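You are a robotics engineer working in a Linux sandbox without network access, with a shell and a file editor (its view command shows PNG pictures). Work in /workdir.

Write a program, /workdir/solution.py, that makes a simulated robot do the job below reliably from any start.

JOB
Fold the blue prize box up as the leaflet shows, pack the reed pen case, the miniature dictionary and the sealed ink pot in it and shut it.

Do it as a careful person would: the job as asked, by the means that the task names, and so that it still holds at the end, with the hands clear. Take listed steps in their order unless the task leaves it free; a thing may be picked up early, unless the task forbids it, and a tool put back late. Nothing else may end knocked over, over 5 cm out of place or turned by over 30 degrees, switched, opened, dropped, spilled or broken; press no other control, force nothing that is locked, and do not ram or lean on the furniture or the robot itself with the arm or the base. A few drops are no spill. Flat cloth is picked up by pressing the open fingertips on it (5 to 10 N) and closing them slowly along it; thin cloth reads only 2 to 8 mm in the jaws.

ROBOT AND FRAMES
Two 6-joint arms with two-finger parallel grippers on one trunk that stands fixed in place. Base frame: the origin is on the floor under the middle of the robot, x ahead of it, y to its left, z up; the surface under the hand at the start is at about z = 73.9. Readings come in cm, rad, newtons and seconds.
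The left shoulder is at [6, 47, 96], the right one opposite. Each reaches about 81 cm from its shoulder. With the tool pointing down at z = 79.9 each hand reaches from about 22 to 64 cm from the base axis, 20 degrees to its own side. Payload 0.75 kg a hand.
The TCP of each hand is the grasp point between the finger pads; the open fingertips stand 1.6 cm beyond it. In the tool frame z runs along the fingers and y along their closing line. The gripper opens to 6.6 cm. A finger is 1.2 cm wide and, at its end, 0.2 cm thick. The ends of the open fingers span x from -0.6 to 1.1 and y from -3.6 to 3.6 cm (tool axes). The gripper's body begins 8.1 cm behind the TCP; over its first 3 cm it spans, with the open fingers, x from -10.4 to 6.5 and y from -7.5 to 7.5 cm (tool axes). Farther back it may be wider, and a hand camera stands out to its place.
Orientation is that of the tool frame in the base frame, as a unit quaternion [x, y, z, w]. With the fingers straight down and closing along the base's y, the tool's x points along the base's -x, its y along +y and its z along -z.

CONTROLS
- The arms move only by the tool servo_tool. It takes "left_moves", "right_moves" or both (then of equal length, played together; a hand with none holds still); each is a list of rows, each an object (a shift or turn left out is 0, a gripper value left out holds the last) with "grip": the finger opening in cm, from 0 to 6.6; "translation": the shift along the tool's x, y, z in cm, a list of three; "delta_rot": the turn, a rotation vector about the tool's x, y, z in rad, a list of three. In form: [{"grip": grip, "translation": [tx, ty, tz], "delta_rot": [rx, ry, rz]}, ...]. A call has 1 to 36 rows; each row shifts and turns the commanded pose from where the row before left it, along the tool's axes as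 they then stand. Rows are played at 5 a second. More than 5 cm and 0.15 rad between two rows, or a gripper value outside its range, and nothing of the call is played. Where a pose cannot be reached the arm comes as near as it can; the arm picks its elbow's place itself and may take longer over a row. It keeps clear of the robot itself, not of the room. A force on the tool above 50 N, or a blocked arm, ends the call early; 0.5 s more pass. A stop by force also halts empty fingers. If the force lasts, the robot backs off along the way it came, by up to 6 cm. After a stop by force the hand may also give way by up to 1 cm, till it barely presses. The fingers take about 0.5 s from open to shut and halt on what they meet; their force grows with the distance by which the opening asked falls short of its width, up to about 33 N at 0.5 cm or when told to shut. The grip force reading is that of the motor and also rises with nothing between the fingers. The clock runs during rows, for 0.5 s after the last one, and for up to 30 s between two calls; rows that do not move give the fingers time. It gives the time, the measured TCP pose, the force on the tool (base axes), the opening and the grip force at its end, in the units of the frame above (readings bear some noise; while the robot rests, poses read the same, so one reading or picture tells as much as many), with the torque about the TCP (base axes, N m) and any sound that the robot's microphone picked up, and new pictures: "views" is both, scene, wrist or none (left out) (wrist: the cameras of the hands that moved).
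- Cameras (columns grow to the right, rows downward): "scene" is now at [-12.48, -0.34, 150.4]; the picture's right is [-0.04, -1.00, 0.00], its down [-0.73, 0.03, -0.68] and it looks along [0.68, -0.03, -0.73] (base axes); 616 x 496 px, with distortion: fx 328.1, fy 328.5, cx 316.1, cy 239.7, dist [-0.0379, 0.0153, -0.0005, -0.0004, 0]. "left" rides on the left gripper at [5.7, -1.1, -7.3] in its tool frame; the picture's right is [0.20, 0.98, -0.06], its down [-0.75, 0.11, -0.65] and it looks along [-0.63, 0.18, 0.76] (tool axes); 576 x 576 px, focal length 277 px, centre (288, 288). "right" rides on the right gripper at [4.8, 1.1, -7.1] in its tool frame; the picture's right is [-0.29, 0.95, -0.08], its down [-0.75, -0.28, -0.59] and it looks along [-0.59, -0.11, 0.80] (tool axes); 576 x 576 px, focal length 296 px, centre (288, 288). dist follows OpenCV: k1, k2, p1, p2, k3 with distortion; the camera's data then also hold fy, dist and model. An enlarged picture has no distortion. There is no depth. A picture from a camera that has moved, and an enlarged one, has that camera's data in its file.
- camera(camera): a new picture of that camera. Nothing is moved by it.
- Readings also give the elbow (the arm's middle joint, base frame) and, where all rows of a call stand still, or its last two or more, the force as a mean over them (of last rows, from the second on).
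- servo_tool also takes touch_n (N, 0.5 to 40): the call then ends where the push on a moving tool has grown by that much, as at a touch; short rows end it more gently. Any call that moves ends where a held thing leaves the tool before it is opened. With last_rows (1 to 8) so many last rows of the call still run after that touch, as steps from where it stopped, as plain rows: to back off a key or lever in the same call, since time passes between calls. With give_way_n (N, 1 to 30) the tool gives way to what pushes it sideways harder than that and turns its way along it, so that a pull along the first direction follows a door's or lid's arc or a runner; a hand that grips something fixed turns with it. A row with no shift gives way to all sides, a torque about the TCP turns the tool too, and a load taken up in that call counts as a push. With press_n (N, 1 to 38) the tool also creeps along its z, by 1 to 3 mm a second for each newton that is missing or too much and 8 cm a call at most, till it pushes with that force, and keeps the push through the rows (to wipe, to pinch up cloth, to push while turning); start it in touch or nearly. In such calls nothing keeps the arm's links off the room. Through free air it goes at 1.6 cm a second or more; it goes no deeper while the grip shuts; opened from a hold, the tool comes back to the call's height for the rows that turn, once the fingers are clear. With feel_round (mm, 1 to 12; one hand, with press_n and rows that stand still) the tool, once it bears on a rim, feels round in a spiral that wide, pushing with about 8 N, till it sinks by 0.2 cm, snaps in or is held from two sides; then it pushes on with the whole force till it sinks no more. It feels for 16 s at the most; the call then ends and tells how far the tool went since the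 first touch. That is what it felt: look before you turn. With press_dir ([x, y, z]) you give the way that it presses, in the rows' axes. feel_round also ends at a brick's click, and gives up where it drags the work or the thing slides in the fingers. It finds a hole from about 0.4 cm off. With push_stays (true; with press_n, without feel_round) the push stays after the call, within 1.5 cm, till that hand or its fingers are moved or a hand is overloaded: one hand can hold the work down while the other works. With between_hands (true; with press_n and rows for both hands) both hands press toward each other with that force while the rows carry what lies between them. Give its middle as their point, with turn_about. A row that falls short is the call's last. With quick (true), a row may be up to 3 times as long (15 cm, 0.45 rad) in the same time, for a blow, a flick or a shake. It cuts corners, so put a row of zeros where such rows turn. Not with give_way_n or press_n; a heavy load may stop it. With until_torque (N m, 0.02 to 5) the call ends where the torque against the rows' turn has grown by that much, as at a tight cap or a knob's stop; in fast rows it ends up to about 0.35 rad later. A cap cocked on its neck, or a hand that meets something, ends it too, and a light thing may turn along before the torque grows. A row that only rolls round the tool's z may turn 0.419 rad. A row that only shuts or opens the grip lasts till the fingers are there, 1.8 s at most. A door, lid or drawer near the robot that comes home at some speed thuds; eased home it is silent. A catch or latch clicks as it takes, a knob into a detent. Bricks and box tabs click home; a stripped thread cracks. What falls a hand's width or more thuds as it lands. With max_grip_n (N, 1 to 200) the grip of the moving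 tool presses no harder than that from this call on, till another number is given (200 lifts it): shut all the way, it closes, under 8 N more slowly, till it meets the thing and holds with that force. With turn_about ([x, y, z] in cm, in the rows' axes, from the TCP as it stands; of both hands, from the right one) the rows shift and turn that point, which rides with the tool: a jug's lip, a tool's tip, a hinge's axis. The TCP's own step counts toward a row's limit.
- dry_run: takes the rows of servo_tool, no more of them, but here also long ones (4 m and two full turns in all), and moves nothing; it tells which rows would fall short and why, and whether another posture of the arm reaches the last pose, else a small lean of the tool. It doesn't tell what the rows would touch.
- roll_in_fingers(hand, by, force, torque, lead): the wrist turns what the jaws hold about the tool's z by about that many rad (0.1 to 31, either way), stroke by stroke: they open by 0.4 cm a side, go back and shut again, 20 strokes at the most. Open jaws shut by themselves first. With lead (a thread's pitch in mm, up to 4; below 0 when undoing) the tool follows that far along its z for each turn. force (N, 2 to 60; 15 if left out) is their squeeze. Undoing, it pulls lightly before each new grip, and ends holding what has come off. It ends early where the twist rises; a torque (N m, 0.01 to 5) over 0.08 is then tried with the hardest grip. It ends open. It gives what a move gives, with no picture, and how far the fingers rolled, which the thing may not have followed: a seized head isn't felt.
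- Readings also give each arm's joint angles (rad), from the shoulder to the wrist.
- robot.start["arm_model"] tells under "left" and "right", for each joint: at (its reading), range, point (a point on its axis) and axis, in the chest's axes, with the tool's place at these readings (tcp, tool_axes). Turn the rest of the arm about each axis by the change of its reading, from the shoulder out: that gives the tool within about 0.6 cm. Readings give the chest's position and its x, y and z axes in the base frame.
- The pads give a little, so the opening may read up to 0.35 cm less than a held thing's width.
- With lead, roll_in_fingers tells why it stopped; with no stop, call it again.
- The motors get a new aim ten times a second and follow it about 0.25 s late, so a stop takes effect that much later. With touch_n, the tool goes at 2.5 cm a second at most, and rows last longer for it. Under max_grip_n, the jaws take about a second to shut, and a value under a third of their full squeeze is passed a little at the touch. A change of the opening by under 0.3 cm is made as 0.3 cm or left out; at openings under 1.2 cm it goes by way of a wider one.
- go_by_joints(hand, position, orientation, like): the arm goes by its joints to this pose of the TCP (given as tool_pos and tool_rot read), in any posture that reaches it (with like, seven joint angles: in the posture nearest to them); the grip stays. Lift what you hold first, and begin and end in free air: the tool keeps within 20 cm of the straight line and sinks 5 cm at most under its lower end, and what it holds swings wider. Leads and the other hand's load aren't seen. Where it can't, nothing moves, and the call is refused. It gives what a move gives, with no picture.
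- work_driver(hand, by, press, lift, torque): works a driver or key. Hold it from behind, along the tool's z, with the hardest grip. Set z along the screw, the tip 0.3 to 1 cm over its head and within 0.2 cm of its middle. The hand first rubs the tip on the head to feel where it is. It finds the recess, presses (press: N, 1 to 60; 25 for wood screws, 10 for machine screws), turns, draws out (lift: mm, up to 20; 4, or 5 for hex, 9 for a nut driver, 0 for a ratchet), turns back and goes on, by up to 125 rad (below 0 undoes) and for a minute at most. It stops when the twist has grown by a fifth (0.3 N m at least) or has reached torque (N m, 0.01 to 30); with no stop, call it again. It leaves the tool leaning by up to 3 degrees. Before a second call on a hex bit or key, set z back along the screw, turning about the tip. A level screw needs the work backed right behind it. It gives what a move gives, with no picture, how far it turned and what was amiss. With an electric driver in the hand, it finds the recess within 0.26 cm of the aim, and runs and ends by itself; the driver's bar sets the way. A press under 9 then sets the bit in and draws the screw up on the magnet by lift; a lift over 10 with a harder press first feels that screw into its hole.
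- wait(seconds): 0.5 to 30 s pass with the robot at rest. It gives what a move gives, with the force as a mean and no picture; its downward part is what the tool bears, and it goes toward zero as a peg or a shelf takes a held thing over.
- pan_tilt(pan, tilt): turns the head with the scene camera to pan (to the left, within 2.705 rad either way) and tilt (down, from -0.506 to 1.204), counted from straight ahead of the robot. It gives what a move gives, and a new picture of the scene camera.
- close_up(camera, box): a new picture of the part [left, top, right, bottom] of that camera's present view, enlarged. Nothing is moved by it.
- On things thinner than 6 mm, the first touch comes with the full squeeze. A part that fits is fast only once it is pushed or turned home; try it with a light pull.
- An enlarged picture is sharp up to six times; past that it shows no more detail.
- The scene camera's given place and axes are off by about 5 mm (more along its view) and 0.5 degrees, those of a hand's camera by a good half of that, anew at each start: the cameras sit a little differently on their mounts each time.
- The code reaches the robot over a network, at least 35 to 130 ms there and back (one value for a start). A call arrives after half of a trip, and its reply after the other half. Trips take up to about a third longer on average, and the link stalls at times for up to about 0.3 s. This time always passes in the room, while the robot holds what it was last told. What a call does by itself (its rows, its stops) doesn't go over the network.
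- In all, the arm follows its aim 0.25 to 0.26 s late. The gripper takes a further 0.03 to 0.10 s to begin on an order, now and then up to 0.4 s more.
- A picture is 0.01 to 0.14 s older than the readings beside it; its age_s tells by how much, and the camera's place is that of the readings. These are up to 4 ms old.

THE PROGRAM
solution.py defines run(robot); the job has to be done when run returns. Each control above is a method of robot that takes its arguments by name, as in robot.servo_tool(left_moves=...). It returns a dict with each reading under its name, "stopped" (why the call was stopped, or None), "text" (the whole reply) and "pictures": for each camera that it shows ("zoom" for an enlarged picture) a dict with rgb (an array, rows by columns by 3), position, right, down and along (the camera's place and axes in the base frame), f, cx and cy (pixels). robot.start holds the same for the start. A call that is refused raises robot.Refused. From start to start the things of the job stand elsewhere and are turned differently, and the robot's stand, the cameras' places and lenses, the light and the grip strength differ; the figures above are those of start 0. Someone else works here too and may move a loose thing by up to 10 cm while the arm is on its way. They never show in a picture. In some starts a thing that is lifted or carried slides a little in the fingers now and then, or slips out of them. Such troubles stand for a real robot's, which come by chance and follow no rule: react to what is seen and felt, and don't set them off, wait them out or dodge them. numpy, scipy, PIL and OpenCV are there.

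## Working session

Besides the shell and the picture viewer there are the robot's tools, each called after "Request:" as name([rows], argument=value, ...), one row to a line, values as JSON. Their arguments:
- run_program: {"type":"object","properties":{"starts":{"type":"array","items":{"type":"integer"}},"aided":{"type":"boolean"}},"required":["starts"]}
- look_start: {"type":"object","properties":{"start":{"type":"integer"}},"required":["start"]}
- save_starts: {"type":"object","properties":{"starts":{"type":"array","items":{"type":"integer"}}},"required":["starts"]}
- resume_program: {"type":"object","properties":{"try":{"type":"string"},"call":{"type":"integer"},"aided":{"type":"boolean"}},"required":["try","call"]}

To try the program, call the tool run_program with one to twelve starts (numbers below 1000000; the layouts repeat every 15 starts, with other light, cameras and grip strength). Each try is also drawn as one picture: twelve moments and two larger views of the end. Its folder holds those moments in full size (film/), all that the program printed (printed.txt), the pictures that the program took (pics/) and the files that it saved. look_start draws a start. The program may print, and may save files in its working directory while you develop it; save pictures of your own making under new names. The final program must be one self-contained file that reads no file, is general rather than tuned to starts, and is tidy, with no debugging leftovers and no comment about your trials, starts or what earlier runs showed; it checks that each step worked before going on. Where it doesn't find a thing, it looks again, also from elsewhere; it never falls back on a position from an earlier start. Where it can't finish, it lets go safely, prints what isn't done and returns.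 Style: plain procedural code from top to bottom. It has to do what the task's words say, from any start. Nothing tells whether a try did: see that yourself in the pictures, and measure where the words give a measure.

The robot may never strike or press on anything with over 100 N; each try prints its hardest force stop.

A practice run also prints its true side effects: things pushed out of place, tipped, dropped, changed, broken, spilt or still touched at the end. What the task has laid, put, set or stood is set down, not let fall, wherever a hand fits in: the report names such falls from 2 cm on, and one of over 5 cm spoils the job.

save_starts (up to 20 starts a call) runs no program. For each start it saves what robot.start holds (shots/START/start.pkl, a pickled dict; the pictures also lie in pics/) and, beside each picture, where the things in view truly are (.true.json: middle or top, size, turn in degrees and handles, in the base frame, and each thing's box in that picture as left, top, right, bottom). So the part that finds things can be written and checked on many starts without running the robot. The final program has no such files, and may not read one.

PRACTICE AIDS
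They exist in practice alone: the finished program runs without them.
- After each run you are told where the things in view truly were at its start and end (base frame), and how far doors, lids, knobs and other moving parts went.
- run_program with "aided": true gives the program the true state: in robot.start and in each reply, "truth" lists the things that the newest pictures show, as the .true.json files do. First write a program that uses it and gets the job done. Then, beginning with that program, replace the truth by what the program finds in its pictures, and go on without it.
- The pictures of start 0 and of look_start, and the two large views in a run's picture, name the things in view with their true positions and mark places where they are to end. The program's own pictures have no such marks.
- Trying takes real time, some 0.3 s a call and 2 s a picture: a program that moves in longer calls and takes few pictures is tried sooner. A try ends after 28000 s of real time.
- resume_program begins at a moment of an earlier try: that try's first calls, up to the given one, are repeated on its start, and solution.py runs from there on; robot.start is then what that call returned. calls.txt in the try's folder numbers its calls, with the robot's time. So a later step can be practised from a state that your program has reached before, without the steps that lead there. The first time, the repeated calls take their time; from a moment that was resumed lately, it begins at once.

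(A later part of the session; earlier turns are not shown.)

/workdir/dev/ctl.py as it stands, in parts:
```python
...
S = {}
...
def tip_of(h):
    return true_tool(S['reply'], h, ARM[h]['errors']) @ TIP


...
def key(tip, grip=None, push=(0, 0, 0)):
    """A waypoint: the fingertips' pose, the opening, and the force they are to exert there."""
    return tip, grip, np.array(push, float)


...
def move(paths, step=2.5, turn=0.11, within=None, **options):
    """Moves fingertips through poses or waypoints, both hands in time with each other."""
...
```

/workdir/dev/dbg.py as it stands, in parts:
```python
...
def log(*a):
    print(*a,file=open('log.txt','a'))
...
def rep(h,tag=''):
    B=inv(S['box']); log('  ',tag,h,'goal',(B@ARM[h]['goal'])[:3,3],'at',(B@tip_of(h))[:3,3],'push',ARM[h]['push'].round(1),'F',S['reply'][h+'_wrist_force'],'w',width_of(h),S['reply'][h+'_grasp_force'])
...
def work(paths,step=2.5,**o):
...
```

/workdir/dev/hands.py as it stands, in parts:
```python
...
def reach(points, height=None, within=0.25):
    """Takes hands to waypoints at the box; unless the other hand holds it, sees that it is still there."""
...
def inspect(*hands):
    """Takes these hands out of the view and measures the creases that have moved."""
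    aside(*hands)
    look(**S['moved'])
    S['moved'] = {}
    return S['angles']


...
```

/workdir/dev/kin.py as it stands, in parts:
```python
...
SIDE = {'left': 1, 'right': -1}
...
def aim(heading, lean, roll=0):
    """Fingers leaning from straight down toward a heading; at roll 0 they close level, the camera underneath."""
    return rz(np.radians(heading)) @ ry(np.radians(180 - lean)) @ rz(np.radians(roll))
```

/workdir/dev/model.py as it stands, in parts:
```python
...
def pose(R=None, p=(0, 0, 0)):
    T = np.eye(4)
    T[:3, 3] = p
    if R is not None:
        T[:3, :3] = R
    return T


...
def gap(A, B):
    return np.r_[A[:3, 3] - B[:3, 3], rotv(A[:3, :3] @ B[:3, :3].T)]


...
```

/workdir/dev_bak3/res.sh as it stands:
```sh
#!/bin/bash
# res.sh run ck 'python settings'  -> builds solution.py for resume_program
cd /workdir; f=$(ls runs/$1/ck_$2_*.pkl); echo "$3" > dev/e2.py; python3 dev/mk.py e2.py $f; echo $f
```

```bash
cd /workdir && sed -n 260,340p dev/fold.py; cat dev/steps.py; cat dev/dbg.py; cat dev/sm.py
```

```text
    return key(pad(C, tilted(C, tilt), *outer_spot('lid', 16.45, back=back, lid=lid), -width - 0.3), width, push)


def lower_lid():
    """The right hand's fingertips stop the box from sliding, while the left pushes the lid over till its wings are inside."""
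    def stop(v):
        return key(pose(aim(90, 48), (0, v, 3.4)), 6.6)

    back, lid = S['angles']['back'], S['angles']['lid']
    way = [on_back(a, max(lid, np.interp(a, [38, 70, 80, 88], [0, 10, 16, 26]))) for a in np.linspace(back - 8, 88, 7)]
    reach({'right': stop(-8.3), 'left': key(pose(None, 9 * Y) @ way[0][0], way[0][1])})
    expect(back=(30, 55, 94), lid=(0, 35, 96))
    work({'right': [stop(-7.1)]}, 0.4)
    work({'left': way + [on_back(90, max(lid, a), -force * (Y + Z)) for a, force in ((36, 1), (44, 1.5), (55, 1.5), (63, 1.5))]}, 0.5)
    work({'right': [stop(-13)]}, 1)
    S['angles'].update(back=89, lid=61)
    aside('right')
    look(lid=(44, 72), far_wing=(0, 100), near_wing=(0, 100))


def astride(*stations):
    """Waypoints through stations: the lower fingertip's place, the angle at which the upper holds the lid, the push to the back."""
    C, way = crease_frame('back'), []
    rows = [np.r_[low, outer_spot('lid', 21, back=89, lid=lid) - low, force] for low, lid, force in stations]
    for a, b in zip(rows[:1] + rows, rows):
        for x, z, across, up, force in np.linspace(a, b, 2 + int(abs(b - a)[:4].max() / 0.3))[1:]:
            width = np.hypot(across, up)
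            way.append(key(pad(C, tilted(C, -np.degrees(np.arctan2(up, across))), x, z, -width), width, force * Y))
    return way


def tuck_flap():
    """The left hand backs the box. One finger of the right bends the flap, and the other leads the lid down."""
    def at(angle, flap, slack, force):
        return outer_spot('flap', 25.85, back=89, lid=max(angle, lid), flap=flap), max(angle, lid) - slack, force

    lid, flap = min(S['angles']['back'] + S['angles']['lid'] - 89, 76), min(S['angles']['flap'], 62)
    tip, width, _ = astride(at(0, flap, 8, 0))[0]
    reach({'right': key(pose(None, 1.3 * Z) @ tip, width)}, 13, within=0.15)
    expect(back=(30, 87, 94), lid=(0, 68, 96), flap=(-20, 90, 100))
    work({'right': astride(at(0, flap, 8, 0), at(60, 75, 5, 1))}, 0.4)
    work({'left': [on_back(90, 59, -2 * Y)]}, 0.2)
    work({'right': astride(at(60, 75, 5, 1), at(62, 98, 2, 3), at(63, 118, 0, 4))}, 0.4)
    work({'left': [on_back(90, 59, -force * Y) for force in (3, 4)]})
    work({'right': astride(at(63, 118, 0, 4), at(74, 118, 0, 4), at(74, 116, -5, 4))}, 0.4)
    work({'left': [on_back(90, 59, -force * Y) for force in (3, 2, 1)],
          'right': astride(at(74, 116, -5, 4), ((-12.85, 5.6), 82, 1), ((-14.6, 5.3), 84, 0))}, 0.4)


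def shut_lid():
    def on_lid(lid):
        return (-15.4, 19.7 - 0.175 * lid), lid, 0

    slope = inspect(*SIDE)['back'] + S['angles']['lid']
    if slope < 148:
        persist(slide_box, PACK, 2.5 if slope < 80 else 9)
        lower_lid()
    elif slope < 170:
        reach({'left': on_back(84, 65)})
    if slope < 170:
        tuck_flap()
    else:
        reach({'right': astride(on_lid(70))[0]})
    expect(back=(30, 87, 94), lid=(0, 94, 98), flap=(-20, 86, 100), far_wing=(-10, 90, 100), near_wing=(-10, 90, 100))
    work({'right': astride(on_lid(85), on_lid(92))}, 0.3)
    move({'right': [key(ARM['right']['goal'], push=-2 * Z)]})
    wait(8)
    work({'left': [pose(None, Y + Z) @ inv(S['box']) @ ARM['left']['goal']]})
    aside('left')
    work({'right': astride(on_lid(84))}, 0.3)
    rest()
    wait(3)
    angles = inspect()
    return angles['back'] + angles['lid'] > 176 and min(angles[name] for name in ('back', 'flap', 'far_wing', 'near_wing')) > 60


from fold import *
# ---------------------------------------------------------------- the job

def set_up():
    persist(find_blank)
    persist(calibrate)
    persist(find_things, *SIZES)
    for name in SIZES:
        persist(make_room, name)
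    persist(slide_box, WORK, 1.7)
    persist(calibrate)


def fold_sides():
    for step in (start_fold, fold_wall):
        for name in ('near', 'far'):
            persist(step, name)
    for name in ('near_fe', 'far_fe', 'near_be', 'far_be'):
        persist(fold_ear, name)


def fold_front():
    persist(raise_front)
    persist(roll_front)


def fold_lid():
    for step in (start_fold, fold_wall):
        for name in ('near_wing', 'far_wing', 'flap'):
            persist(step, name)
    persist(raise_back)


def pack_things():
    for name in SIZES:
        persist(pack, name)


def shut_box():
    persist(shut_lid)


STAGES = [set_up, fold_sides, fold_front, fold_lid, pack_things, shut_box]


def run(robot):
    begin(robot)
    for i, stage in enumerate(STAGES):
        try:
            stage()
        except GiveUp as step:
            print(f'Could not {step}. Not done:', ', '.join(s.__name__.replace('_', ' ') for s in STAGES[i:]))
            try:
                let_go()
            except (RuntimeError, robot.Refused) as trouble:
                print(f'The hands could not be drawn away: {trouble}')
            return
    print('The box is folded, packed and shut.')
from steps import *
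def draw(pic,T,ang={},fit=None,sc=1):
    im=cv2.resize(pic['rgb'],None,fx=sc,fy=sc,interpolation=cv2.INTER_CUBIC); F=frames(ang)
    if fit is None or 'k' not in fit:
      for n,q in PANELS.items():
        Q=apply(T@F[n],np.c_[q[3],np.zeros(len(q[3]))])
        if (Q[:,2]>1).all(): cv2.polylines(im,[((project(pic,Q)+.5)*sc*16-8).astype('i4')],True,(255,255,0),1,cv2.LINE_AA,4)
    else:
      for k,g in zip(fit['k'],fit['good']):
        p=project(pic,apply(T@F[NAMES[RIM_PANEL[k]]],RIM_POINT[k]))
        cv2.circle(im,tuple(((p+.5)*sc).astype(int)),1,(0,255,0) if g else (255,0,0),-1)
    return im
import pickle,base64,time
from PIL import Image
np.set_printoptions(precision=2,suppress=True,linewidth=200)
TN={'':'floor','inner wall':'inner','wall top':'top','front wall':'front','back wall':'back','lid':'lid','lid flap':'flap','left side':'near','right side':'far','left front ear':'near_fe','right front ear':'far_fe','left back ear':'near_be','right back ear':'far_be','left lid wing':'near_wing','right lid wing':'far_wing'}
D=dict(done=0,skip=0,depth=0,stop=999,held=False,t0=time.time())
def log(*a):
    print(*a,file=open('log.txt','a'))
class Spy:
    def __init__(s,r): s.r=r; s.n=0; s.truth={}; s.fresh={}; s.start=r.start; s.Refused=r.Refused; s.note(r.start)
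    def note(s,o):
        if o.get('truth') and o.get('pictures'):
            s.fresh={TN.get(t['name'].replace('blue prize box','').strip(),t['name']):t for t in o['truth']}
            for n in SIZES:
                if n in s.fresh and n in s.truth and np.abs(np.subtract(s.fresh[n]['centre'],s.truth[n]['centre'])).max()>.25 and D['done']<29:
                    t=s.fresh[n]; log('   THING',n.split()[-1],s.truth[n]['centre'],'->',t['centre'],t['yaw'],t.get('tilt'))
            s.truth.update(s.fresh)
    def __getattr__(s,n):
        f=getattr(s.r,n)
        def g(**k):
            s.n+=1; o=f(**k); s.note(o)
            if n not in('close_up','camera','dry_run','pan_tilt'):
                for l in o['text'].split('\n'):
                    if l.strip() and not l.startswith(('time_s','left_','right_','chest','head pan')) and 'joints allow' not in l and 'stops so far' not in l: log('   [%d %.0fs]'%(s.n,o['time_s']),l[:110])
            return o
        return g
def ckpt(tag):
    pickle.dump(({k:v for k,v in S.items() if k not in('robot','check')},ARM,S['robot'].n,D['done'],S['robot'].truth),open('ck_%s_%d.pkl'%(tag,S['robot'].n),'wb'))
_begin=begin
def begin(robot):
    if 'BLOB' not in globals(): return _begin(Spy(robot))
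    s,a,n,D['skip'],t=min((pickle.loads(base64.b64decode(b)) for b in BLOB),key=lambda c:sum(abs(joints(c[0]['reply'],h)-joints(robot.start,h)).sum() for h in SIDE)); S.update(clicks=0,squeezes=[10.5,12.5,8.5],locked={k:90 for k,v in s['angles'].items() if v==90 and s['angles']['front']==90}); S.update(s); ARM.update(a); S['robot']=Spy(robot); S['robot'].n=n; S['robot'].truth=t
_persist=persist
def persist(step,*args):
    top=D['depth']==0
    if top:
        D['done']+=1
        if D['done']<=D['skip']: return
        if D['done']>D['stop']: raise SystemExit
    tag=step.__name__+' '+' '.join(a.split()[-1] for a in args if isinstance(a,str))
    def f(*a):
        n=S['robot'].n
        if top: log('== %d %s #%d t%.0f real %.0f'%(D['done'],tag,n,S['reply']['time_s'],time.time()-D['t0']))
        try: ok=step(*a)
        except RuntimeError as e: log('   ERROR',tag,e); fail(); raise
        if not ok: log('   FAILED',tag); print('failed',tag,S['robot'].n); fail()
        return ok
    f.__name__=step.__name__; D['depth']+=1
    try: _persist(f,*args)
    finally: D['depth']-=1
    if top: ckpt('%02d'%D['done'])
def fail():
    D['fails']=D.get('fails',0)+1
    if D['fails']>=D.get('maxfail',99): peek('failed'); raise SystemExit
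def rep(h,tag=''):
    B=inv(S['box']); log('  ',tag,h,'goal',(B@ARM[h]['goal'])[:3,3],'at',(B@tip_of(h))[:3,3],'push',ARM[h]['push'].round(1),'F',S['reply'][h+'_wrist_force'],'w',width_of(h),S['reply'][h+'_grasp_force'])
_insist=insist
def insist(h,*a,**k): _insist(h,*a,**k); rep(h,'insist')
def edge_pts(p,step=1.0):
    p=np.array(p,float); out=[]
    for a,b in [(i,(i+1)%4) for i in range(4)]+[(4+i,4+(i+1)%4) for i in range(4)]+[(i,i+4) for i in range(4)]:
        out+=list(np.linspace(p[a],p[b],int(np.linalg.norm(p[a]-p[b])/step)+2))
    return np.array(out)
BLK=[ring(*b[:4],b[4])+ring(*b[:4],b[5]) for b in HAND_BLOCKS]
BODYP=np.concatenate([edge_pts(b) for b in BLK]); BODYS=[hull(b) for b in BLK]
FING=[ring(-0.2,.8,0,s*.26,1.78)+ring(-2.8,2.4,s*.6,s*3.3,-5.5) for s in (-1,1)]; FINGP=[edge_pts(f) for f in FING]; FINGS=[hull(f) for f in FING]
def hand_geo(T,w):
    return apply(T,np.concatenate([BODYP,FINGP[0]-[0,w/2,0],FINGP[1]+[0,w/2,0]])), placed(np.array(BODYS+[placed(FINGS[0],pose(None,(0,-w/2,0))),placed(FINGS[1],pose(None,(0,w/2,0)))]),T)
def sdist(P,solids): return (solids[...,:3]@P.T+solids[...,3:]).max(1).min()
_command_for,_send=command_for,send; PEND={h:[] for h in SIDE}
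def command_for(h,goal,grip,push):
    PEND[h].append((goal,grip)); return _command_for(h,goal,grip,push)
def send(commands,**o):
    check(commands); _send(commands,**o)
    if D.get('trace') and D['trace'](D['done']):
        for h in commands: rep(h,'#%d'%S['robot'].n)
def check(commands):
    n=max(map(len,commands.values())); m={}
    def low(k,v): m[k]=min(m.get(k,99),v)
    for i in list(range(n))[::-2]:
        G={}
        for h in SIDE:
            tip,w=PEND[h][i] if h in commands else (ARM[h]['goal'],ARM[h]['grip'])
            G[h]=hand_geo(reachable(h,tip)@inv(TIP),w)
            if h in commands:
                T=commands[h][i][0]; q=ik(h,T); P=hand_geo(T,w)[0]
                low(h+' slab',np.maximum(P[:,0]-17.8,P[:,2]-83.5).min()-1); low(h+' q5',np.degrees(q[4])-10); low(h+' lim',np.degrees(np.minimum(q-LOW,HIGH-q)[[0,3,4,5]].min())-4)
                if 'box' in S:
                    low(h+' low',G[h][0][:len(BODYP),2].min()-S['box'][2,3]-1.5); low(h+' far',63.5-G[h][0][:,0].max())
                    low(h+' reach',spare(h,tip)+3*(tip[2,3]>S['box'][2,3]+6))
        low('hands',min(sdist(G['left'][0],G['right'][1]),sdist(G['right'][0],G['left'][1]))-1)
    for h in SIDE: PEND[h].clear()
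    bad={k:round(float(v),1) for k,v in m.items() if v<-.05}
    old=S.get('bad',{}); S['bad']=bad
    if any(v<old.get(k,.3)-.3 for k,v in bad.items()): log('   CHECK',S['robot'].n+1,bad)
def true_box():
    r=S['robot']; f=r.truth['floor']; ys=[f['yaw']]
    for k,off in(('back',0),('front',180),('near',90),('far',-90)):
        if k in r.fresh: a=r.fresh[k]['axis']; ys.append((np.degrees(np.arctan2(a[1],a[0]))-off+180)%360-180)
    return pose(rz(np.radians(np.mean(ys))),f['centre'])
def record(pic,tag):
    r=S['robot']
    pickle.dump(dict(pic={k:v for k,v in pic.items() if k not in('soft','blue','linear','rgb')},png=cv2.imencode('.png',pic['rgb'])[1],S={k:({a:b for a,b in v.items() if a!='pictures'} if k=='reply' else v) for k,v in S.items() if k not in('robot','check')},ARM={h:{k:v for k,v in ARM[h].items() if k!='views'} for h in SIDE},fresh=r.fresh,truth=r.truth),open('s_%03d_%s.pkl'%(r.n,tag),'wb'))
def changes():
    r=S['robot']; A={k:t['now'] for k,t in r.truth.items() if 'now' in t}; D['stale']=set(A)-set(r.fresh)
    old=D.setdefault('shown',{}); ch={k:v for k,v in A.items() if abs(v-old.get(k,0))>1.5}; old.update(ch)
    return A,' '.join('%s=%.0f'%kv for kv in sorted(ch.items()))
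def peek(tag):
    scene_picture(corners(S['box'],S['angles']),14); r=S['robot']
    if r.truth: f=r.truth['floor']; log('  ',tag,'#%d'%r.n,changes()[1],f['centre'][:2],f['yaw'],f['tilt'] or '')
_wait=wait
def wait(s):
    _wait(s)
    if D['held']: peek('held')
_fit_box=fit_box
def fit_box(pic,*a,**k): D['fit']=f=_fit_box(pic,*a,**k); D['pic']=pic; return f
_look=look
def look(**ranges):
    r=S['robot']; n=r.n; d=_look(**ranges); o='   look #%d%s d%.1f s%.2f (%.1f %.1f %.1f)'%(r.n,'!'*(r.n-n-1),d,D['fit']['share'],*S['box'][:2,3],yaw_of(S['box']))
    if D.get('rec'): record(D['pic'],'look')
    if not r.truth: log(o,' '.join('%s=%.0f'%(k,S['angles'][k]) for k in ranges)); return d
    if D['done']<=8 and d<.3: S['toff']=inv(S['scene'])@S['box']@inv(true_box())
    e=gap(S['box'],S['scene']@S.get('toff',np.eye(4))@true_box()); A,ch=changes()
    bad=' '.join('%s %.0f/%.0f%s'%(k,v,A.get(k,0),'?'*(k in D['stale'])) for k,v in S['angles'].items() if abs(v-A.get(k,0))>(99 if k in('top','inner') and S['angles']['front']>80 else 2.5 if k in ranges else 9 if k in('top','inner') else 6) and (k not in D['stale'] or k in ranges))
    log(o,ch,'OFF %.1f %.1f %.1f'%(e[0],e[1],np.degrees(e[5])) if np.hypot(*e[:2])>.25 or abs(e[5])>.03 else '','EST '+bad if bad else '')
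    return d
_sightings=sightings
def sightings(pic,name,own=None):
    f=_sightings(pic,name,own); r=S['robot']; o=''
    if D.get('rec'): record(pic,name.split()[-1])
    if f and name in r.truth and 'toff' in S:
        t=r.truth[name]; T=S['scene']@S['toff']; per=90 if name==POT else 180
        o='err %s %.0f'%((f[0]['pose'][:2,3]-apply(T,t['centre'])[:2]).round(1),(yaw_of(f[0]['pose'])-t['yaw']-yaw_of(T)-90*(name==BOOK)+per/2)%per-per/2)
    log('   see #%d'%r.n,own or 'scene',name.split()[-1],[int(t['cost']) for t in f],*([f[0]['pose'][:2,3].round(1),apply(inv(S['box']),f[0]['pose'][:3,3]).round(1),f[0]['size'].round(1)] if f else []),o)
    return f
_work=work
def work(paths,step=2.5,**o):
    c=D.get('chunk',{}).get(D['done'])
    if not c: return _work(paths,step,**o)
    n=max(map(len,paths.values()))
    for i in range(0,n,c):
        _work({h:p[i:i+c] or p[-1:] for h,p in paths.items()},step,**o)
        for h in paths:
            rep(h)
            if D.get('wrist'): tipshot(h,D['wrist'])
        peek('row %d/%d'%(min(i+c,n),n))
def tipshot(h,s,r=55):
    p=S['robot'].start['pictures'].get(h) or dict(f=290,cx=288,cy=288)
    uv=project(dict(f=p['f'],cx=288,cy=288),apply(inv(ARM[h]['mount']),[.3,s*width_of(h)/2,1.5]))
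    pic=S['robot'].close_up(camera=h,box=[int(v) for v in np.clip(np.r_[uv-r,uv+r],0,576)])['pictures']['zoom']
    Image.fromarray(pic['rgb']).save('w_%03d.png'%S['robot'].n)
import sys,re,glob
# sm.py RUN[_startN] first last : compact log, one line per attempt
a,b=(int(v) for v in (sys.argv[2:4] or (1,99)))
for d in sorted(glob.glob('/workdir/runs/%s*'%sys.argv[1])):
    print('#####',d.split('/')[-1]); out=[]; n=0
    for l in open(d+'/log.txt'):
        l=re.sub(r'EST *$','',re.sub(r'(top|inner) 90/\d+\?? ?','',l.strip())).strip()
        if l.startswith('=='):
            n=int(l.split()[1]); l=re.sub(r' t\d+ real \d+','',l[3:]); out.append([n,re.sub(' +',' ',l)]); continue
        m=re.match(r'look #(\d+!*) d(\S+) s(\S+) \((.*?)\)(.*)',l)
        if m:
            l=' '.join(v for v in ['!'*m[1].count('!'),'d'+m[2] if float(m[2])>.35 else '','s'+m[3] if float(m[3])<.6 else '',m[5].strip()] if v)
        l=re.sub(r'(held|failed) #\d+ (.*?) *\[.*',r'(\2)',l)
        l=re.sub(r'THING (\w+) .* -> ',r'\1->',l)
        l=re.sub(r'see #\d+ (\w)\w+ (\w+) (\[.*?\]).*?(err.*|$)',r'\1\3\4',l)
        if re.match(r'\w\[\d+\]err \[ ?-?0\.[0-3]? +-?0\.[0-3]? ?\] -?[0-4]$',l): l=''
        m=re.match(r'insist \w+ goal \[(.*?)\] at \[(.*?)\] push \[(.*?)\] F (\[.*?\])',l)
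        if m:
            g,t,p=([float(v) for v in m[i].split()] for i in (1,2,3)); l='ins e(%s) p%.0f'%(' '.join('%.1f'%(y-x) for x,y in zip(g,t)),sum(v*v for v in p)**.5)
        l=re.sub(r'\(the readings.*|the force on the tool passed its limit at|; the commanded.*','',l)
        if l and not l.startswith('ERROR') or 'stopped' not in l and l: out[-1].append(re.sub(' +',' ',l))
    for o in out:
        if a<=o[0]<=b and len(o)>2: print(' | '.join(o[1:]))
```

```bash
cd /workdir && for s in 45 49 53; do echo == $s; grep -n -A14 "slide_box" runs/068_start$s/log.txt | head -40 | cut -c1-220; done
```

```text
== 45
40:== 7 slide_box  #80 t112 real 95
41-   look #82 d0.0 s0.94 (43.4 -11.7 2.6)   
42-   look #86 d0.0 s0.92 (43.4 -11.7 2.6)   
43-   look #91 d4.5 s0.92 (43.0 -11.5 2.5)   
44:   FAILED slide_box 
45:== 7 slide_box  #91 t132 real 111
46-   look #93 d0.0 s0.94 (43.0 -11.5 2.5)   
47-   look #98 d0.0 s0.94 (43.0 -11.5 2.5)   
48-   look #103 d4.0 s0.93 (42.6 -11.2 2.3)   
49:   FAILED slide_box 
50:== 7 slide_box  #103 t150 real 129
51-   look #105 d0.0 s0.93 (42.6 -11.2 2.3)   
52-   look #107 d0.0 s0.92 (42.6 -11.2 2.3)   
53-   look #112 d3.7 s0.91 (42.3 -11.0 2.3)   
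54:   FAILED slide_box 
55:== 7 slide_box  #112 t167 real 144
56-   look #114 d0.0 s0.95 (42.3 -11.0 2.3)   
57-   look #116 d0.0 s0.95 (42.3 -11.0 2.3)   
58-   look #121 d3.4 s0.92 (42.1 -10.9 2.3)   
59:   FAILED slide_box 
60:== 7 slide_box  #121 t183 real 159
61-   look #123 d0.0 s0.95 (42.1 -10.8 2.3)   
62-   look #125 d0.0 s0.94 (42.1 -10.8 2.3)   
63-   look #130 d3.2 s0.92 (41.9 -10.7 2.4)   
64:   FAILED slide_box 
65:== 7 slide_box  #130 t199 real 174
66-   look #132 d0.0 s0.94 (41.9 -10.7 2.4)   
67-   look #134 d0.0 s0.93 (41.9 -10.7 2.4)   
68-   look #139 d3.0 s0.91 (41.8 -10.6 2.5)   
69:   FAILED slide_box 
70-   failed #140  [40.9, -11.2] 2.0 
== 49
25:== 7 slide_box  #53 t74 real 65
26-   look #55 d0.0 s0.85 (43.2 -11.4 25.7)   
27-   look #57 d0.0 s0.84 (43.2 -11.4 25.7)   
28-   look #64!! d6.9 s0.85 (43.1 -11.4 25.1)   
29:   FAILED slide_box 
30:== 7 slide_box  #64 t90 real 83
31-   look #66 d0.0 s0.86 (43.1 -11.4 25.1)   
32-   look #68 d0.0 s0.85 (43.1 -11.4 25.1)   
33-   look #75!! d6.7 s0.85 (43.0 -11.3 24.5)   
34:   FAILED slide_box 
35:== 7 slide_box  #75 t108 real 100
36-   look #77 d0.0 s0.85 (43.0 -11.3 24.5)   
37-   look #79 d0.0 s0.84 (43.0 -11.3 24.5)   
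38-   look #86!! d6.5 s0.86 (42.9 -11.2 23.9)   
39:   FAILED slide_box 
40:== 7 slide_box  #86 t125 real 118
41-   look #88 d0.0 s0.87 (42.9 -11.2 23.9)   
42-   look #90 d0.0 s0.87 (42.9 -11.2 23.9)   
43-   look #97!! d6.4 s0.84 (42.8 -11.1 23.2)   
44:   FAILED slide_box 
45:== 7 slide_box  #97 t142 real 134
46-   look #99 d0.0 s0.86 (42.8 -11.1 23.2)   
47-   look #101 d0.0 s0.84 (42.8 -11.1 23.2)   
48-   look #108!! d6.2 s0.84 (42.8 -11.0 22.8)   
49:   FAILED slide_box 
50:== 7 slide_box  #108 t159 real 150
51-   look #110 d0.0 s0.87 (42.8 -11.0 22.8)   
52-   look #112 d0.0 s0.85 (42.8 -11.0 22.8)   
53-   look #119!! d6.1 s0.83 (42.7 -10.9 22.3)   
54:   FAILED slide_box 
== 53
35:== 7 slide_box  #74 t108 real 86
36-   look #76 d0.0 s0.91 (47.0 -9.6 16.3)   
37-   look #79 d0.0 s0.89 (47.0 -9.6 16.3)   
38-   look #84 d3.1 s0.88 (41.9 -9.4 8.0)   
39:   FAILED slide_box 
40:== 7 slide_box  #84 t126 real 105
41-   look #86 d0.0 s0.90 (41.9 -9.4 8.0)   
42-   look #88 d0.0 s0.88 (41.9 -9.4 8.0)   
43-   look #93 d2.3 s0.87 (41.1 -9.3 6.3)   
44:   FAILED slide_box 
45:== 7 slide_box  #93 t141 real 119
46-   look #95 d0.0 s0.91 (41.1 -9.3 6.3)   
47-   look #97 d0.0 s0.91 (41.1 -9.3 6.3)   
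48-   look #102 d2.0 s0.89 (40.9 -9.3 5.7)   
49:   FAILED slide_box 
50:== 7 slide_box  #102 t156 real 133
51-   look #104 d0.0 s0.91 (40.9 -9.3 5.7)   
52-   look #106 d0.0 s0.90 (40.9 -9.3 5.7)   
53-   look #111 d2.0 s0.89 (40.9 -9.3 5.5)   
54:   FAILED slide_box 
55:== 7 slide_box  #111 t172 real 145
56-   look #113 d0.0 s0.92 (40.9 -9.3 5.5)   
57-   look #115 d0.0 s0.90 (40.9 -9.3 5.6)   
58-   look #120 d2.0 s0.88 (40.9 -9.3 5.3)   
59:   FAILED slide_box 
60:== 7 slide_box  #120 t187 real 158
61-   look #122 d0.0 s0.92 (40.9 -9.3 5.3)   
62-   look #124 d0.0 s0.90 (40.9 -9.3 5.3)   
63-   look #129 d1.9 s0.87 (40.9 -9.2 5.1)   
64:   FAILED slide_box 
```

```bash
cd /workdir && python3 dev/sm.py 068 17 18 | cut -c1-420; python3 dev/sm.py 065 17 18 | cut -c1-420
```

```text
##### 068_start45
##### 068_start47
17 raise_front #317 | [331 609s] stopped in row 5 (right hand): 50 N  | d1.8 inner=11 EST top 4/0 inner 7/11 | d1.1 | [359 659s] stopped in row 6 (right hand): 54 N  | (inner=21 top=2)
##### 068_start48
17 raise_front #237 | far_be=88 | d1.8 inner=20 top=3 EST top 19/3 inner 0/20 | EST top 19/3 inner 0/20 | EST top 19/3 inner 0/20 | EST top 19/3 inner 0/20 | EST top 19/3 inner 0/20 | (far_fe=92 front=91 inner=48 near_fe=92 top=17) | far_fe=88 front=52 inner=26 near_fe=85 top=6 EST front 49/52 top 25/6 inner 11/26
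18 roll_front #273 | inner=73 near=89 top=40 EST top 47/40 inner 67/73 | FAILED roll_front
18 roll_front #288 | far=86 | inner=76 near_fe=86 top=27 EST top 35/27 inner 70/76 | FAILED roll_front
18 roll_front #311 | [329 712s] heard: click, click | d1.4 far_fe=90 front=89 inner=99 near_fe=90 top=80 | far=89 | top=83 | (inner=91 top=90) | top=88
##### 068_start49
##### 068_start50
17 raise_front #224 | far_be=86 | d1.3 inner=23 EST top 18/1 inner 0/23 | EST top 18/1 inner 0/23 | EST top 18/1 inner 0/23 | EST top 18/1 inner 0/23 | EST top 18/1 inner 0/23 | (far_fe=91 front=91 inner=51 near_fe=91 top=12) | far_fe=86 front=51 inner=27 near_fe=85 top=2 EST front 48/51 top 22/2 inner 11/27
18 roll_front #259 | d0.7 inner=74 near=88 top=34 EST top 40/34 inner 70/74 | FAILED roll_front
18 roll_front #274 | far=86 | d0.5 top=37 EST top 45/37 inner 67/74 | FAILED roll_front
18 roll_front #298 | d1.0 EST top 45/37 inner 69/74 | FAILED roll_front
18 roll_front #324 | d0.6 EST top 47/37 inner 66/74 | FAILED roll_front
18 roll_front #350 | EST top 47/37 | EST top 47/37 | EST top 47/37 | EST top 47/37 | d0.6 EST top 48/38 inner 66/74 | FAILED roll_front
18 roll_front #376 | EST top 48/38 | EST top 48/38 | EST top 48/38 | EST top 48/38 | d0.5 inner=77 EST top 47/36 inner 68/77 | FAILED roll_front
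##### 068_start53
##### 068_start54
##### 068_start55
17 raise_front #273 | far_be=84 | d1.8 inner=20 top=2 EST top 19/2 inner 0/20 | EST top 19/2 inner 0/20 | EST top 19/2 inner 0/20 | EST top 19/2 inner 0/20 | EST top 19/2 inner 0/20 | (far_fe=94 front=91 inner=48 near_fe=96 top=16) | far_fe=89 front=52 inner=26 near_fe=86 top=6 EST front 49/52 top 24/6 inner 11/26
18 roll_front #305 | d0.6 inner=82 near=87 top=14 EST top 22/14 inner 75/82 | FAILED roll_front
18 roll_front #320 | far=84 | d0.4 top=32 EST top 44/32 inner 72/82 | FAILED roll_front
18 roll_front #342 | EST top 44/32 inner 72/82 | EST top 44/32 inner 72/82 | EST top 44/32 inner 72/82 | EST top 44/32 inner 72/82 | d0.7 top=14 EST top 22/14 inner 76/82 | FAILED roll_front
18 roll_front #366 | d0.8 EST top 22/14 inner 76/82 | FAILED roll_front
18 roll_front #389 | d1.1 EST top 21/14 inner 77/82 | FAILED roll_front
18 roll_front #415 | d1.2 top=32 EST top 41/32 inner 76/83 | FAILED roll_front | ()
##### 068_start57
17 raise_front #253 | far_be=84 | [267 502s] stopped in row 4 (right hand): 50 N  | d0.6 inner=7 EST top 4/0 | [289 536s] stopped in row 3 (right hand): 50 N  | d0.5 inner=9 top=2 EST top 6/2 inner 5/9 | [310 571s] stopped in row 6 (right hand): 50 N  | d0.7 inner=23 EST front -3/-0 top 17/2 inner 8/23 lid 3/-0 | EST top 17/2 inner 8/23 | EST top 17/2 | EST top 17/2 inner 8/23 | EST top 17/2 inner 8/23 | (far_fe=108 
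18 roll_front #333 | d0.6 inner=73 near=85 top=34 EST front 50/53 top 46/34 inner 63/73 | FAILED roll_front
18 roll_front #352 | EST top 46/34 inner 63/73 | EST top 46/34 inner 63/73 | EST top 46/34 inner 63/73 | EST top 46/34 inner 63/73 | d0.4 top=22 EST front 50/53 top 34/22 inner 63/73 | FAILED roll_front | ()
##### 068_start59
17 raise_front #246 | far_be=86 | d2.8 top=14 | (far_fe=109 front=93 inner=11 near_fe=104 top=44) | far_fe=87 front=53 inner=2 near_fe=87 top=23
18 roll_front #280 | [288 560s] heard: click, click | far_fe=90 front=89 inner=93 near=89 near_fe=90 top=86 EST near 79/89 | far=89 | inner=88 top=91 | ()
##### 065_start31
17 raise_front #220 | far_be=86 | d2.4 inner=10 top=9 EST top 17/9 inner 0/10 | EST inner 0/10 | EST inner 0/10 | EST inner 0/10 | EST inner 0/10 | (far_fe=92 front=91 inner=28 near_fe=92 top=31) | far_fe=89 front=52 inner=13 near_fe=87 top=16 EST top 22/16 inner 9/13
18 roll_front #255 | [262 521s] stopped in row 7 (right hand): the held thing left the tool | [263 526s] heard: click, click | front=89 inner=93 near=89 near_fe=90 top=86 EST top 42/86 inner 84/93 | far=89 | inner=89 top=90 | ()
##### 065_start35
##### 065_start36
17 raise_front #220 | far_be=86 | d1.7 inner=19 top=4 EST top 19/4 inner 0/19 | EST top 19/4 inner 0/19 | EST top 19/4 inner 0/19 | EST top 19/4 inner 0/19 | EST top 19/4 inner 0/19 | (far_fe=92 front=91 inner=46 near_fe=92 top=18) | far_fe=86 front=52 inner=24 near_fe=85 top=7 EST front 48/52 top 26/7 inner 9/24
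18 roll_front #252 | [259 504s] heard: click, click | far_fe=90 front=89 inner=99 near=89 near_fe=90 top=80 EST top 40/80 inner 81/99 near 82/89 | far=89 | inner=91 top=89 | ()
##### 065_start37
17 raise_front #225 | far_be=87 | d1.8 inner=11 top=8 EST top 17/8 inner 0/11 | EST inner 0/11 | EST inner 0/11 | EST inner 0/11 | EST inner 0/11 | (far_fe=94 front=91 inner=30 near_fe=93 top=31) | far_fe=87 front=52 inner=14 near_fe=84 top=16 EST top 28/16 inner 4/14
18 roll_front #263 | [270 517s] stopped in row 6 (right hand): the held thing left the tool | [272 528s] heard: click, click | d0.6 far_fe=90 front=89 inner=89 near=89 near_fe=90 top=90 EST top 40/90 inner 79/89 near 83/89 | far=89 | ()
##### 065_start39
##### 065_start40
##### 065_start41
17 raise_front #215 | far_be=87 | d2.7 top=15 | (far_fe=101 front=92 inner=10 near=84 near_fe=106 top=51) | far_fe=89 front=52 inner=2 near_fe=86 top=28
18 roll_front #249 | [256 477s] stopped in row 6 (right hand): the held thing left the tool | [258 488s] heard: click, click | d0.8 front=89 inner=86 near=90 near_fe=90 top=93 EST top 38/93 inner 78/86 | far=90 | ()
##### 065_start42
17 raise_front #235 | far_be=87 | d2.4 inner=10 top=8 EST top 15/8 | (far_fe=110 front=93 inner=27 near_fe=110 top=30) | far_fe=88 front=53 inner=12 near_fe=87 top=15 EST top 28/15 inner 2/12
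18 roll_front #271 | [279 518s] heard: click, click | d0.6 far_fe=90 front=90 inner=102 near=89 near_fe=90 top=77 EST top 39/77 inner 80/102 near 81/89 | far=89 | inner=97 top=82 | () | inner=96 top=84
##### 065_start43
17 raise_front #267 | far_be=86 | [283 531s] stopped in row 6 (right hand): 50 N  | d0.6 inner=15 EST top 10/0 inner 5/15 | EST top 10/0 inner 5/15 | EST top 10/0 | EST top 10/0 | EST top 10/0 | (far_fe=93 front=91 inner=40 near_fe=95 top=22) | far_fe=87 front=52 inner=20 near_fe=89 top=10 EST front 49/52 top 25/10 inner 8/20
18 roll_front #305 | [312 601s] stopped in row 15 (right hand): the held thing left the tool | [316 611s] heard: click, click | far_fe=90 front=89 inner=96 near=89 top=83 EST top 39/83 inner 78/96 | far=89 | inner=94 top=85 | ()
##### 065_start44
```

```bash
cd /workdir && sed -n 1,110p dev/model.py; grep -n -A12 "def aim" dev/*.py | head -30
```

```text
import re
from itertools import product

import cv2
import numpy as np
from scipy.ndimage import binary_opening, maximum_filter
from scipy.optimize import least_squares
from scipy.spatial.transform import Rotation as Rot

X, Y, Z = np.eye(3)


# ---------------------------------------------------------------- poses

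def rotm(w):
    return cv2.Rodrigues(np.asarray(w, float))[0]


def rotv(R):
    return Rot.from_matrix(R).as_rotvec()


def rz(a):
    c, s = np.cos(a), np.sin(a)
    return np.array([[c, -s, 0], [s, c, 0], [0, 0, 1.]])


def ry(a):
    c, s = np.cos(a), np.sin(a)
    return np.array([[c, 0, s], [0, 1., 0], [-s, 0, c]])


def pose(R=None, p=(0, 0, 0)):
    T = np.eye(4)
    T[:3, 3] = p
    if R is not None:
        T[:3, :3] = R
    return T


def inv(T):
    return pose(T[:3, :3].T, -T[:3, :3].T @ T[:3, 3])


def apply(T, P):
    return np.asarray(P, float) @ T[:3, :3].T + T[:3, 3]


def nudge(x):
    return pose(rotm(x[3:6]), x[:3])


def gap(A, B):
    return np.r_[A[:3, 3] - B[:3, 3], rotv(A[:3, :3] @ B[:3, :3].T)]


def unit(v):
    return v / (np.linalg.norm(v, axis=-1, keepdims=True) + 1e-12)


def yaw_of(T):
    return np.degrees(np.arctan2(T[1, 0], T[0, 0]))


def sin(deg):
    return np.sin(np.radians(deg))


def cos(deg):
    return np.cos(np.radians(deg))


# ---------------------------------------------------------------- the box
# Box frame: origin in the middle of the floor's card, x to the far side, y to the lid, z up.

HALF = 0.15


def mirrored(half):
    return half + [(-u, v) for u, v in half[::-1]]


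def make_panels():
    """name: (parent, point of the crease, direction of the crease, outline on the flat blank)"""
    panels = {
        'floor': (None, None, None, mirrored([(8.65, -6.65), (8.65, 6.65)])),
        'front': ('floor', (0, -6.65), (-1, 0), mirrored([(8.79, -10.97), (8.79, -6.65)])),
        'top': ('front', (0, -10.97), (-1, 0), mirrored([(8.39, -11.64), (8.39, -10.97)])),
        'inner': ('top', (0, -11.64), (-1, 0), mirrored([(8.07, -15.76), (8.39, -11.64)])),
        'back': ('floor', (0, 6.65), (1, 0), mirrored([(8.66, 6.65), (8.66, 10.95)])),
        'lid': ('back', (0, 10.95), (1, 0), mirrored([(8.3, 10.95), (8.3, 23.25)])),
        'flap': ('lid', (0, 23.25), (1, 0), mirrored([(7.77, 23.25), (6.56, 26.78)]))}
    for s, side in ((1, 'far'), (-1, 'near')):
        for name, parent, point, axis, outline in (
                (side, 'floor', (s * 8.65, 0), (0, -s), [(8.65, -6.33), (12.97, -6.33), (12.97, 6.33), (8.65, 6.33)]),
                (side + '_fe', side, (0, -6.33), (-1, 0),
                 [(9.0, -11.92), (11.78, -11.92), (12.78, -9.93), (12.78, -6.33), (9.0, -6.33)]),
                (side + '_be', side, (0, 6.33), (1, 0),
                 [(9.0, 6.33), (12.78, 6.33), (12.78, 9.37), (11.78, 11.37), (9.0, 11.37)]),
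                (side + '_wing', 'lid', (s * 8.22, 0), (0, -s),
                 [(8.22, 11.6), (9.0, 11.8), (9.72, 12.35), (10.7, 13.52), (11.72, 15.45), (11.72, 21.27), (8.22, 22.66)])):
            panels[name] = (parent, point, axis, [(s * u, v) for u, v in outline][::s])
    return panels


PANELS = make_panels()
NAMES = list(PANELS)
HINGES = NAMES[1:]


dev/kin.py:80:def aim(heading, lean, roll=0):
dev/kin.py-81-    """Fingers leaning from straight down toward a heading; at roll 0 they close level, the camera underneath."""
dev/kin.py-82-    return rz(np.radians(heading)) @ ry(np.radians(180 - lean)) @ rz(np.radians(roll))
dev/kin.py-83-
dev/kin.py-84-
```

```bash
cd /workdir && ls runs/068_start55 runs/068_start50 runs/068_start57 | grep ck_1[67]; ls runs/068_start45 runs/068_start49 runs/068_start53 | grep ck_0[56]; cat dev/res.sh; sed -n 305,322p runs/068_start55/calls.txt | cut -c1-200; sed -n 1,79p dev/kin.py | grep -n -A12 "HAND_BLOCKS\|^STIFF" | head -50; grep -n -B1 -A6 "HAND_BLOCKS =" dev/*.py | head -20
```

```text
ck_16_224.pkl
ck_17_259.pkl
ck_16_273.pkl
ck_17_305.pkl
ck_16_253.pkl
ck_17_333.pkl
ck_05_55.pkl
ck_06_80.pkl
ck_05_52.pkl
ck_06_53.pkl
ck_05_57.pkl
ck_06_74.pkl
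#!/bin/bash
# res.sh 'run1 run2 (globs)' ck 'python settings'  -> builds solution.py for resume_program
cd /workdir; f=$(for r in $1; do ls runs/$r/ck_$2_*.pkl; done); echo "$3" > dev/e2.py; python3 dev/mk.py e2.py $f; echo $f
305 574.6 s close_up
306 578.7 s servo_tool
307 584.1 s servo_tool
308 587.8 s servo_tool
309 589.5 s servo_tool
310 594.5 s servo_tool
311 598.1 s servo_tool
312 605.5 s servo_tool
313 613.0 s servo_tool
314 620.4 s servo_tool
315 627.9 s servo_tool
316 635.3 s servo_tool
317 642.9 s servo_tool
318 644.4 s servo_tool
319 648.8 s servo_tool
320 648.9 s close_up
321 649.2 s close_up
322 652.8 s servo_tool
9:STIFFNESS = np.array([190, 265, 227, 78, 37, 10.4])
10-TIP = pose(None, [0.3, 0, 1.78])
11-
12-
13-def shoulder(h):
14-    return np.array([6., 47 * SIDE[h], 96])
15-
16-
17-def chain(h, q):
18-    """The tool's pose, the joints' axes and points, and gravity's torque on each joint."""
19-    R, p, axes, points = np.eye(3), shoulder(h), [], []
20-    for j in range(6):
21-        pitch = j in (1, 2, 4)
dev/calib.py-33-
dev/calib.py:34:HAND_BLOCKS = ((-2.9, 3.3, -3.4, 3.4, -4.5, -8.1), (-3.3, 3.3, -7.6, 7.6, -8, -11), (3, 7.5, -3.2, 3.2, -6.4, -9.6),
dev/calib.py-35-               (-13.5, -3, -3.2, 3.2, -8.5, -14.5), (-3.3, 3.3, -3.3, 3.3, -11, -22))
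dev/calib.py-36-
dev/calib.py-37-
dev/calib.py-38-def hiding(pic, own=None):
dev/calib.py-39-    view = inv(pic['pose'])
dev/calib.py-40-    return [placed(p, view) for h in SIDE for p in arm_solids(h)[:2 if h == own else None]]
```

```bash
cd /workdir && cp -r dev dev_bak5 && cat > dev/e4.py <<'E'
def bench_slide():
    sgn=-1
    for tag,lean,grip,force in (('closed18',18,0,9),('closed0',0,0,9),('open0',0,3,9),('open18',18,3,9),('closed45',45,0,9),('closed18 4N',18,0,4),('closed18 16N',18,0,16)):
        def at(u,z,f=0): return key(pose(aim(90,lean,0),(u,1,z)),grip,-f*Z)
        reach({'right':at(0,1.5)},within=.4); B=S['box'].copy()
        work({'right':[at(0,.6),at(0,.25,force),at(0,.25,force)]},.6); a=tip_of('right')
        work({'right':[at(3*sgn,.25,force)]},.6); b=tip_of('right'); rep('right',tag)
        move({'right':[key(b),key(pose(None,2*Z)@b)]},.6)
        inspect(*SIDE); log('BENCH',tag,'tip',gap(b,a)[:2].round(1),'box',gap(S['box'],B)[:2].round(1)); sgn=-sgn
    raise SystemExit
_sb=slide_blank
def slide_blank(t): bench_slide()
E
python3 dev/mk.py e4.py runs/068_start45/ck_06_80.pkl runs/068_start49/ck_06_53.pkl; sed -n 1,9p dev/mk.py; cat dev/lg.sh
```

```text
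import sys,base64,re,os
# mk.py exp.py [ckpt.pkl]
os.chdir('/workdir/dev')
parts=[f for f in ['model.py','kin.py','see.py','ctl.py','calib.py','things.py','hands.py','pack.py','fold.py','steps.py'] if os.path.exists(f)]
if sys.argv[1]!='final': parts+=['dbg.py',sys.argv[1]]
s=''.join(open(f).read() for f in parts)
s=re.sub(r'(?m)^from (model|kin|see|ctl|calib|things|hands|pack|fold|steps|dbg) import \*\n','',s)
if len(sys.argv)>2: s+='\nBLOB=%r\n'%[base64.b64encode(open('/workdir/'+f,'rb').read()) for f in sys.argv[2:]]
compile(s,'s','exec'); open('../solution.py','w').write(s)
#!/bin/bash
cd /workdir; cat $(ls -d runs/* | tail -1)/log.txt | cut -c1-${1:-170}
```

Request:
resume_program(try="068_start49", call=53, aided=true)

```text
start 49: the program ran to its end; ended at 203 s after 64 calls; force stops 0; side effects: none; picture: runs/069_start49/film.png
truly, at the start (base frame, cm): blue prize box middle [43.6, -11.6, 74.1], turned 26.0 degrees; reed pen case middle [57.6, 34.8, 75.0], turned 16.0 degrees; blue prize box inside top [43.5, -11.5, 74.2], turned 26.0 degrees; miniature dictionary middle [52.2, -32.3, 75.3], turned -94.0 degrees; sealed ink pot middle [42.1, -37.6, 75.4], turned -116.0 degrees; blue prize box inner wall middle [49.6, -24.0, 74.1], turned to 0.0 degrees (shut 90.0, open 0.0); blue prize box wall top middle [48.5, -21.8, 74.1], turned to -0.0 degrees (shut 90.0, open 0.0); blue prize box left front ear middle [37.8, -24.5, 74.1], turned to -0.0 degrees (shut 90.0, open 0.0); blue prize box front wall middle [47.4, -19.6, 74.1], turned to -0.0 degrees (shut 90.0, open 0.0); blue prize box left lid wing middle [27.2, -0.2, 74.1], turned to 0.0 degrees (shut 90.0, open 0.0); blue prize box lid middle [36.2, 3.8, 74.1],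 turned to -0.0 degrees (shut 90.0, open 0.0); blue prize box lid flap middle [32.7, 10.8, 74.1], turned to 0.0 degrees (shut 90.0, open 0.0); blue prize box left back ear middle [30.1, -8.5, 74.1], turned to 0.0 degrees (shut 90.0, open 0.0); blue prize box back wall middle [39.8, -3.7, 74.1], turned to -0.0 degrees (shut 90.0, open 0.0); blue prize box left side middle [33.9, -16.4, 74.1], turned to 0.0 degrees (shut 90.0, open 0.0); blue prize box right front ear middle [57.3, -15.1, 74.1], turned to -0.0 degrees (shut 90.0, open 0.0)
truly, at the end (base frame, cm): blue prize box middle [43.8, -11.7, 74.1], turned 26.0 degrees; reed pen case middle [57.6, 34.8, 75.0], turned 16.0 degrees; blue prize box inside top [43.7, -11.5, 74.2], turned 26.0 degrees; miniature dictionary middle [53.0, -36.2, 75.3], turned -90.0 degrees; sealed ink pot middle [42.1, -37.6, 75.4], turned -116.0 degrees; blue prize box inner wall middle [49.7, -24.1, 74.1], turned to -0.0 degrees (shut 90.0, open 0.0); blue prize box wall top middle [48.7, -21.9, 74.1], turned to 0.0 degrees (shut 90.0, open 0.0); blue prize box front wall middle [47.6, -19.6, 74.1], turned to 0.0 degrees (shut 90.0, open 0.0); blue prize box left front ear middle [37.9, -24.5, 74.1], turned to 0.0 degrees (shut 90.0, open 0.0); blue prize box right front ear middle [57.4, -15.1, 74.1], turned to 0.0 degrees (shut 90.0, open 0.0); blue prize box left side middle [34.0, -16.4, 74.1], turned to 0.0 degrees (shut 90.0, open 0.0); blue prize box right side middle [53.5, -7.0, 74.1], turned to 0.0 degrees (shut 90.0, open 0.0); blue prize box back wall middle [39.9, -3.7, 74.1], turned to 0.0 degrees (shut 90.0, open 0.0); blue prize box left back ear middle [30.2, -8.5, 74.1], turned to 0.0 degrees (shut 90.0, open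 0.0); leaflet middle [81.0, -15.4, 87.2], turned -76.0 degrees; blue prize box right back ear middle [49.7, 0.9, 74.1], turned to 0.0 degrees (shut 90.0, open 0.0)
truly, parts that move: blue prize box inner wall turns from 90 (shut) to 0 (open) degrees: 0 at the start, 0 to 0 on the way, -0 at the end; blue prize box wall top turns from 90 (shut) to 0 (open) degrees: -0 at the start, -0 to -0 on the way, 0 at the end; blue prize box left front ear turns from 90 (shut) to 0 (open) degrees: -0 at the start, -0 to -0 on the way, 0 at the end; blue prize box front wall turns from 90 (shut) to 0 (open) degrees: -0 at the start, -0 to -0 on the way, 0 at the end; blue prize box left lid wing turns from 90 (shut) to 0 (open) degrees: 0 at the start, 0 to 0 on the way, 0 at the end; blue prize box lid turns from 90 (shut) to 0 (open) degrees: -0 at the start, -0 to -0 on the way, -0 at the end; blue prize box lid flap turns from 90 (shut) to 0 (open) degrees: 0 at the start, 0 to 0 on the way, 0 at the end; blue prize box left back ear turns from 90 (shut) to 0 (open) degrees: 0 at the start, 0 to 0 on the way, 0 at the end
```

```bash
cd /workdir && dev/lg.sh | grep -v look | cut -c1-220
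```

```text
== 7 slide_box  #53 t74 real 44
   closed18 right goal [-3.    1.    0.25] at [-2.58  0.63  0.23] push [ 0.  0. -9.] F [8.4, 5.4, 6.2] w 0.0 20.9
BENCH closed18 tip [-2.3 -1.1] box [-0.2 -0.1]
   CHECK 63 {'right far': -0.4}
   closed0 right goal [3.   1.   0.25] at [2.58 0.94 0.03] push [ 0.  0. -9.] F [-10.5, -7.7, 12.8] w 0.0 21.2
   CHECK 70 {'right far': -1.2}
BENCH closed0 tip [2.3 1.4] box [0.3 0.1]
   open0 right goal [-3.    1.    0.25] at [-2.85  0.59  0.05] push [ 0.  0. -9.] F [7.4, 6.4, 3.6] w 3.0 0.1
BENCH open0 tip [-2.4 -1.3] box [-0.2 -0.1]
   CHECK 81 {'right far': -0.5}
   open18 right goal [3.   1.   0.25] at [2.73 1.21 0.24] push [ 0.  0. -9.] F [-10.9, -6.0, 12.4] w 2.95 0.1
   CHECK 88 {'right far': -1.3}
BENCH open18 tip [2.2 1.5] box [0. 0.]
   CHECK 95 {'right low': -0.6}
   closed45 right goal [-3.    1.    0.25] at [-2.3   0.93  0.52] push [ 0.  0. -9.] F [7.8, 4.3, 3.7] w 0.0 21.2
BENCH closed45 tip [-2.1 -1.2] box [-0.1 -0.1]
   CHECK 100 {'right far': -0.3}
   closed18 4N right goal [3.   1.   0.25] at [2.89 1.06 0.28] push [ 0.  0. -4.] F [-8.8, -4.6, 7.1] w 0.0 21.2
   CHECK 107 {'right far': -1.2}
BENCH closed18 4N tip [2.7 1.4] box [0.7 0.4]
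   closed18 16N right goal [-3.    1.    0.25] at [-2.99  0.7   0.27] push [  0.   0. -16.] F [7.9, 5.7, 7.0] w 0.0 21.2
   CHECK 116 {'right far': -0.4}
BENCH closed18 16N tip [-2.3 -1.4] box [-0.3 -0.2]
```

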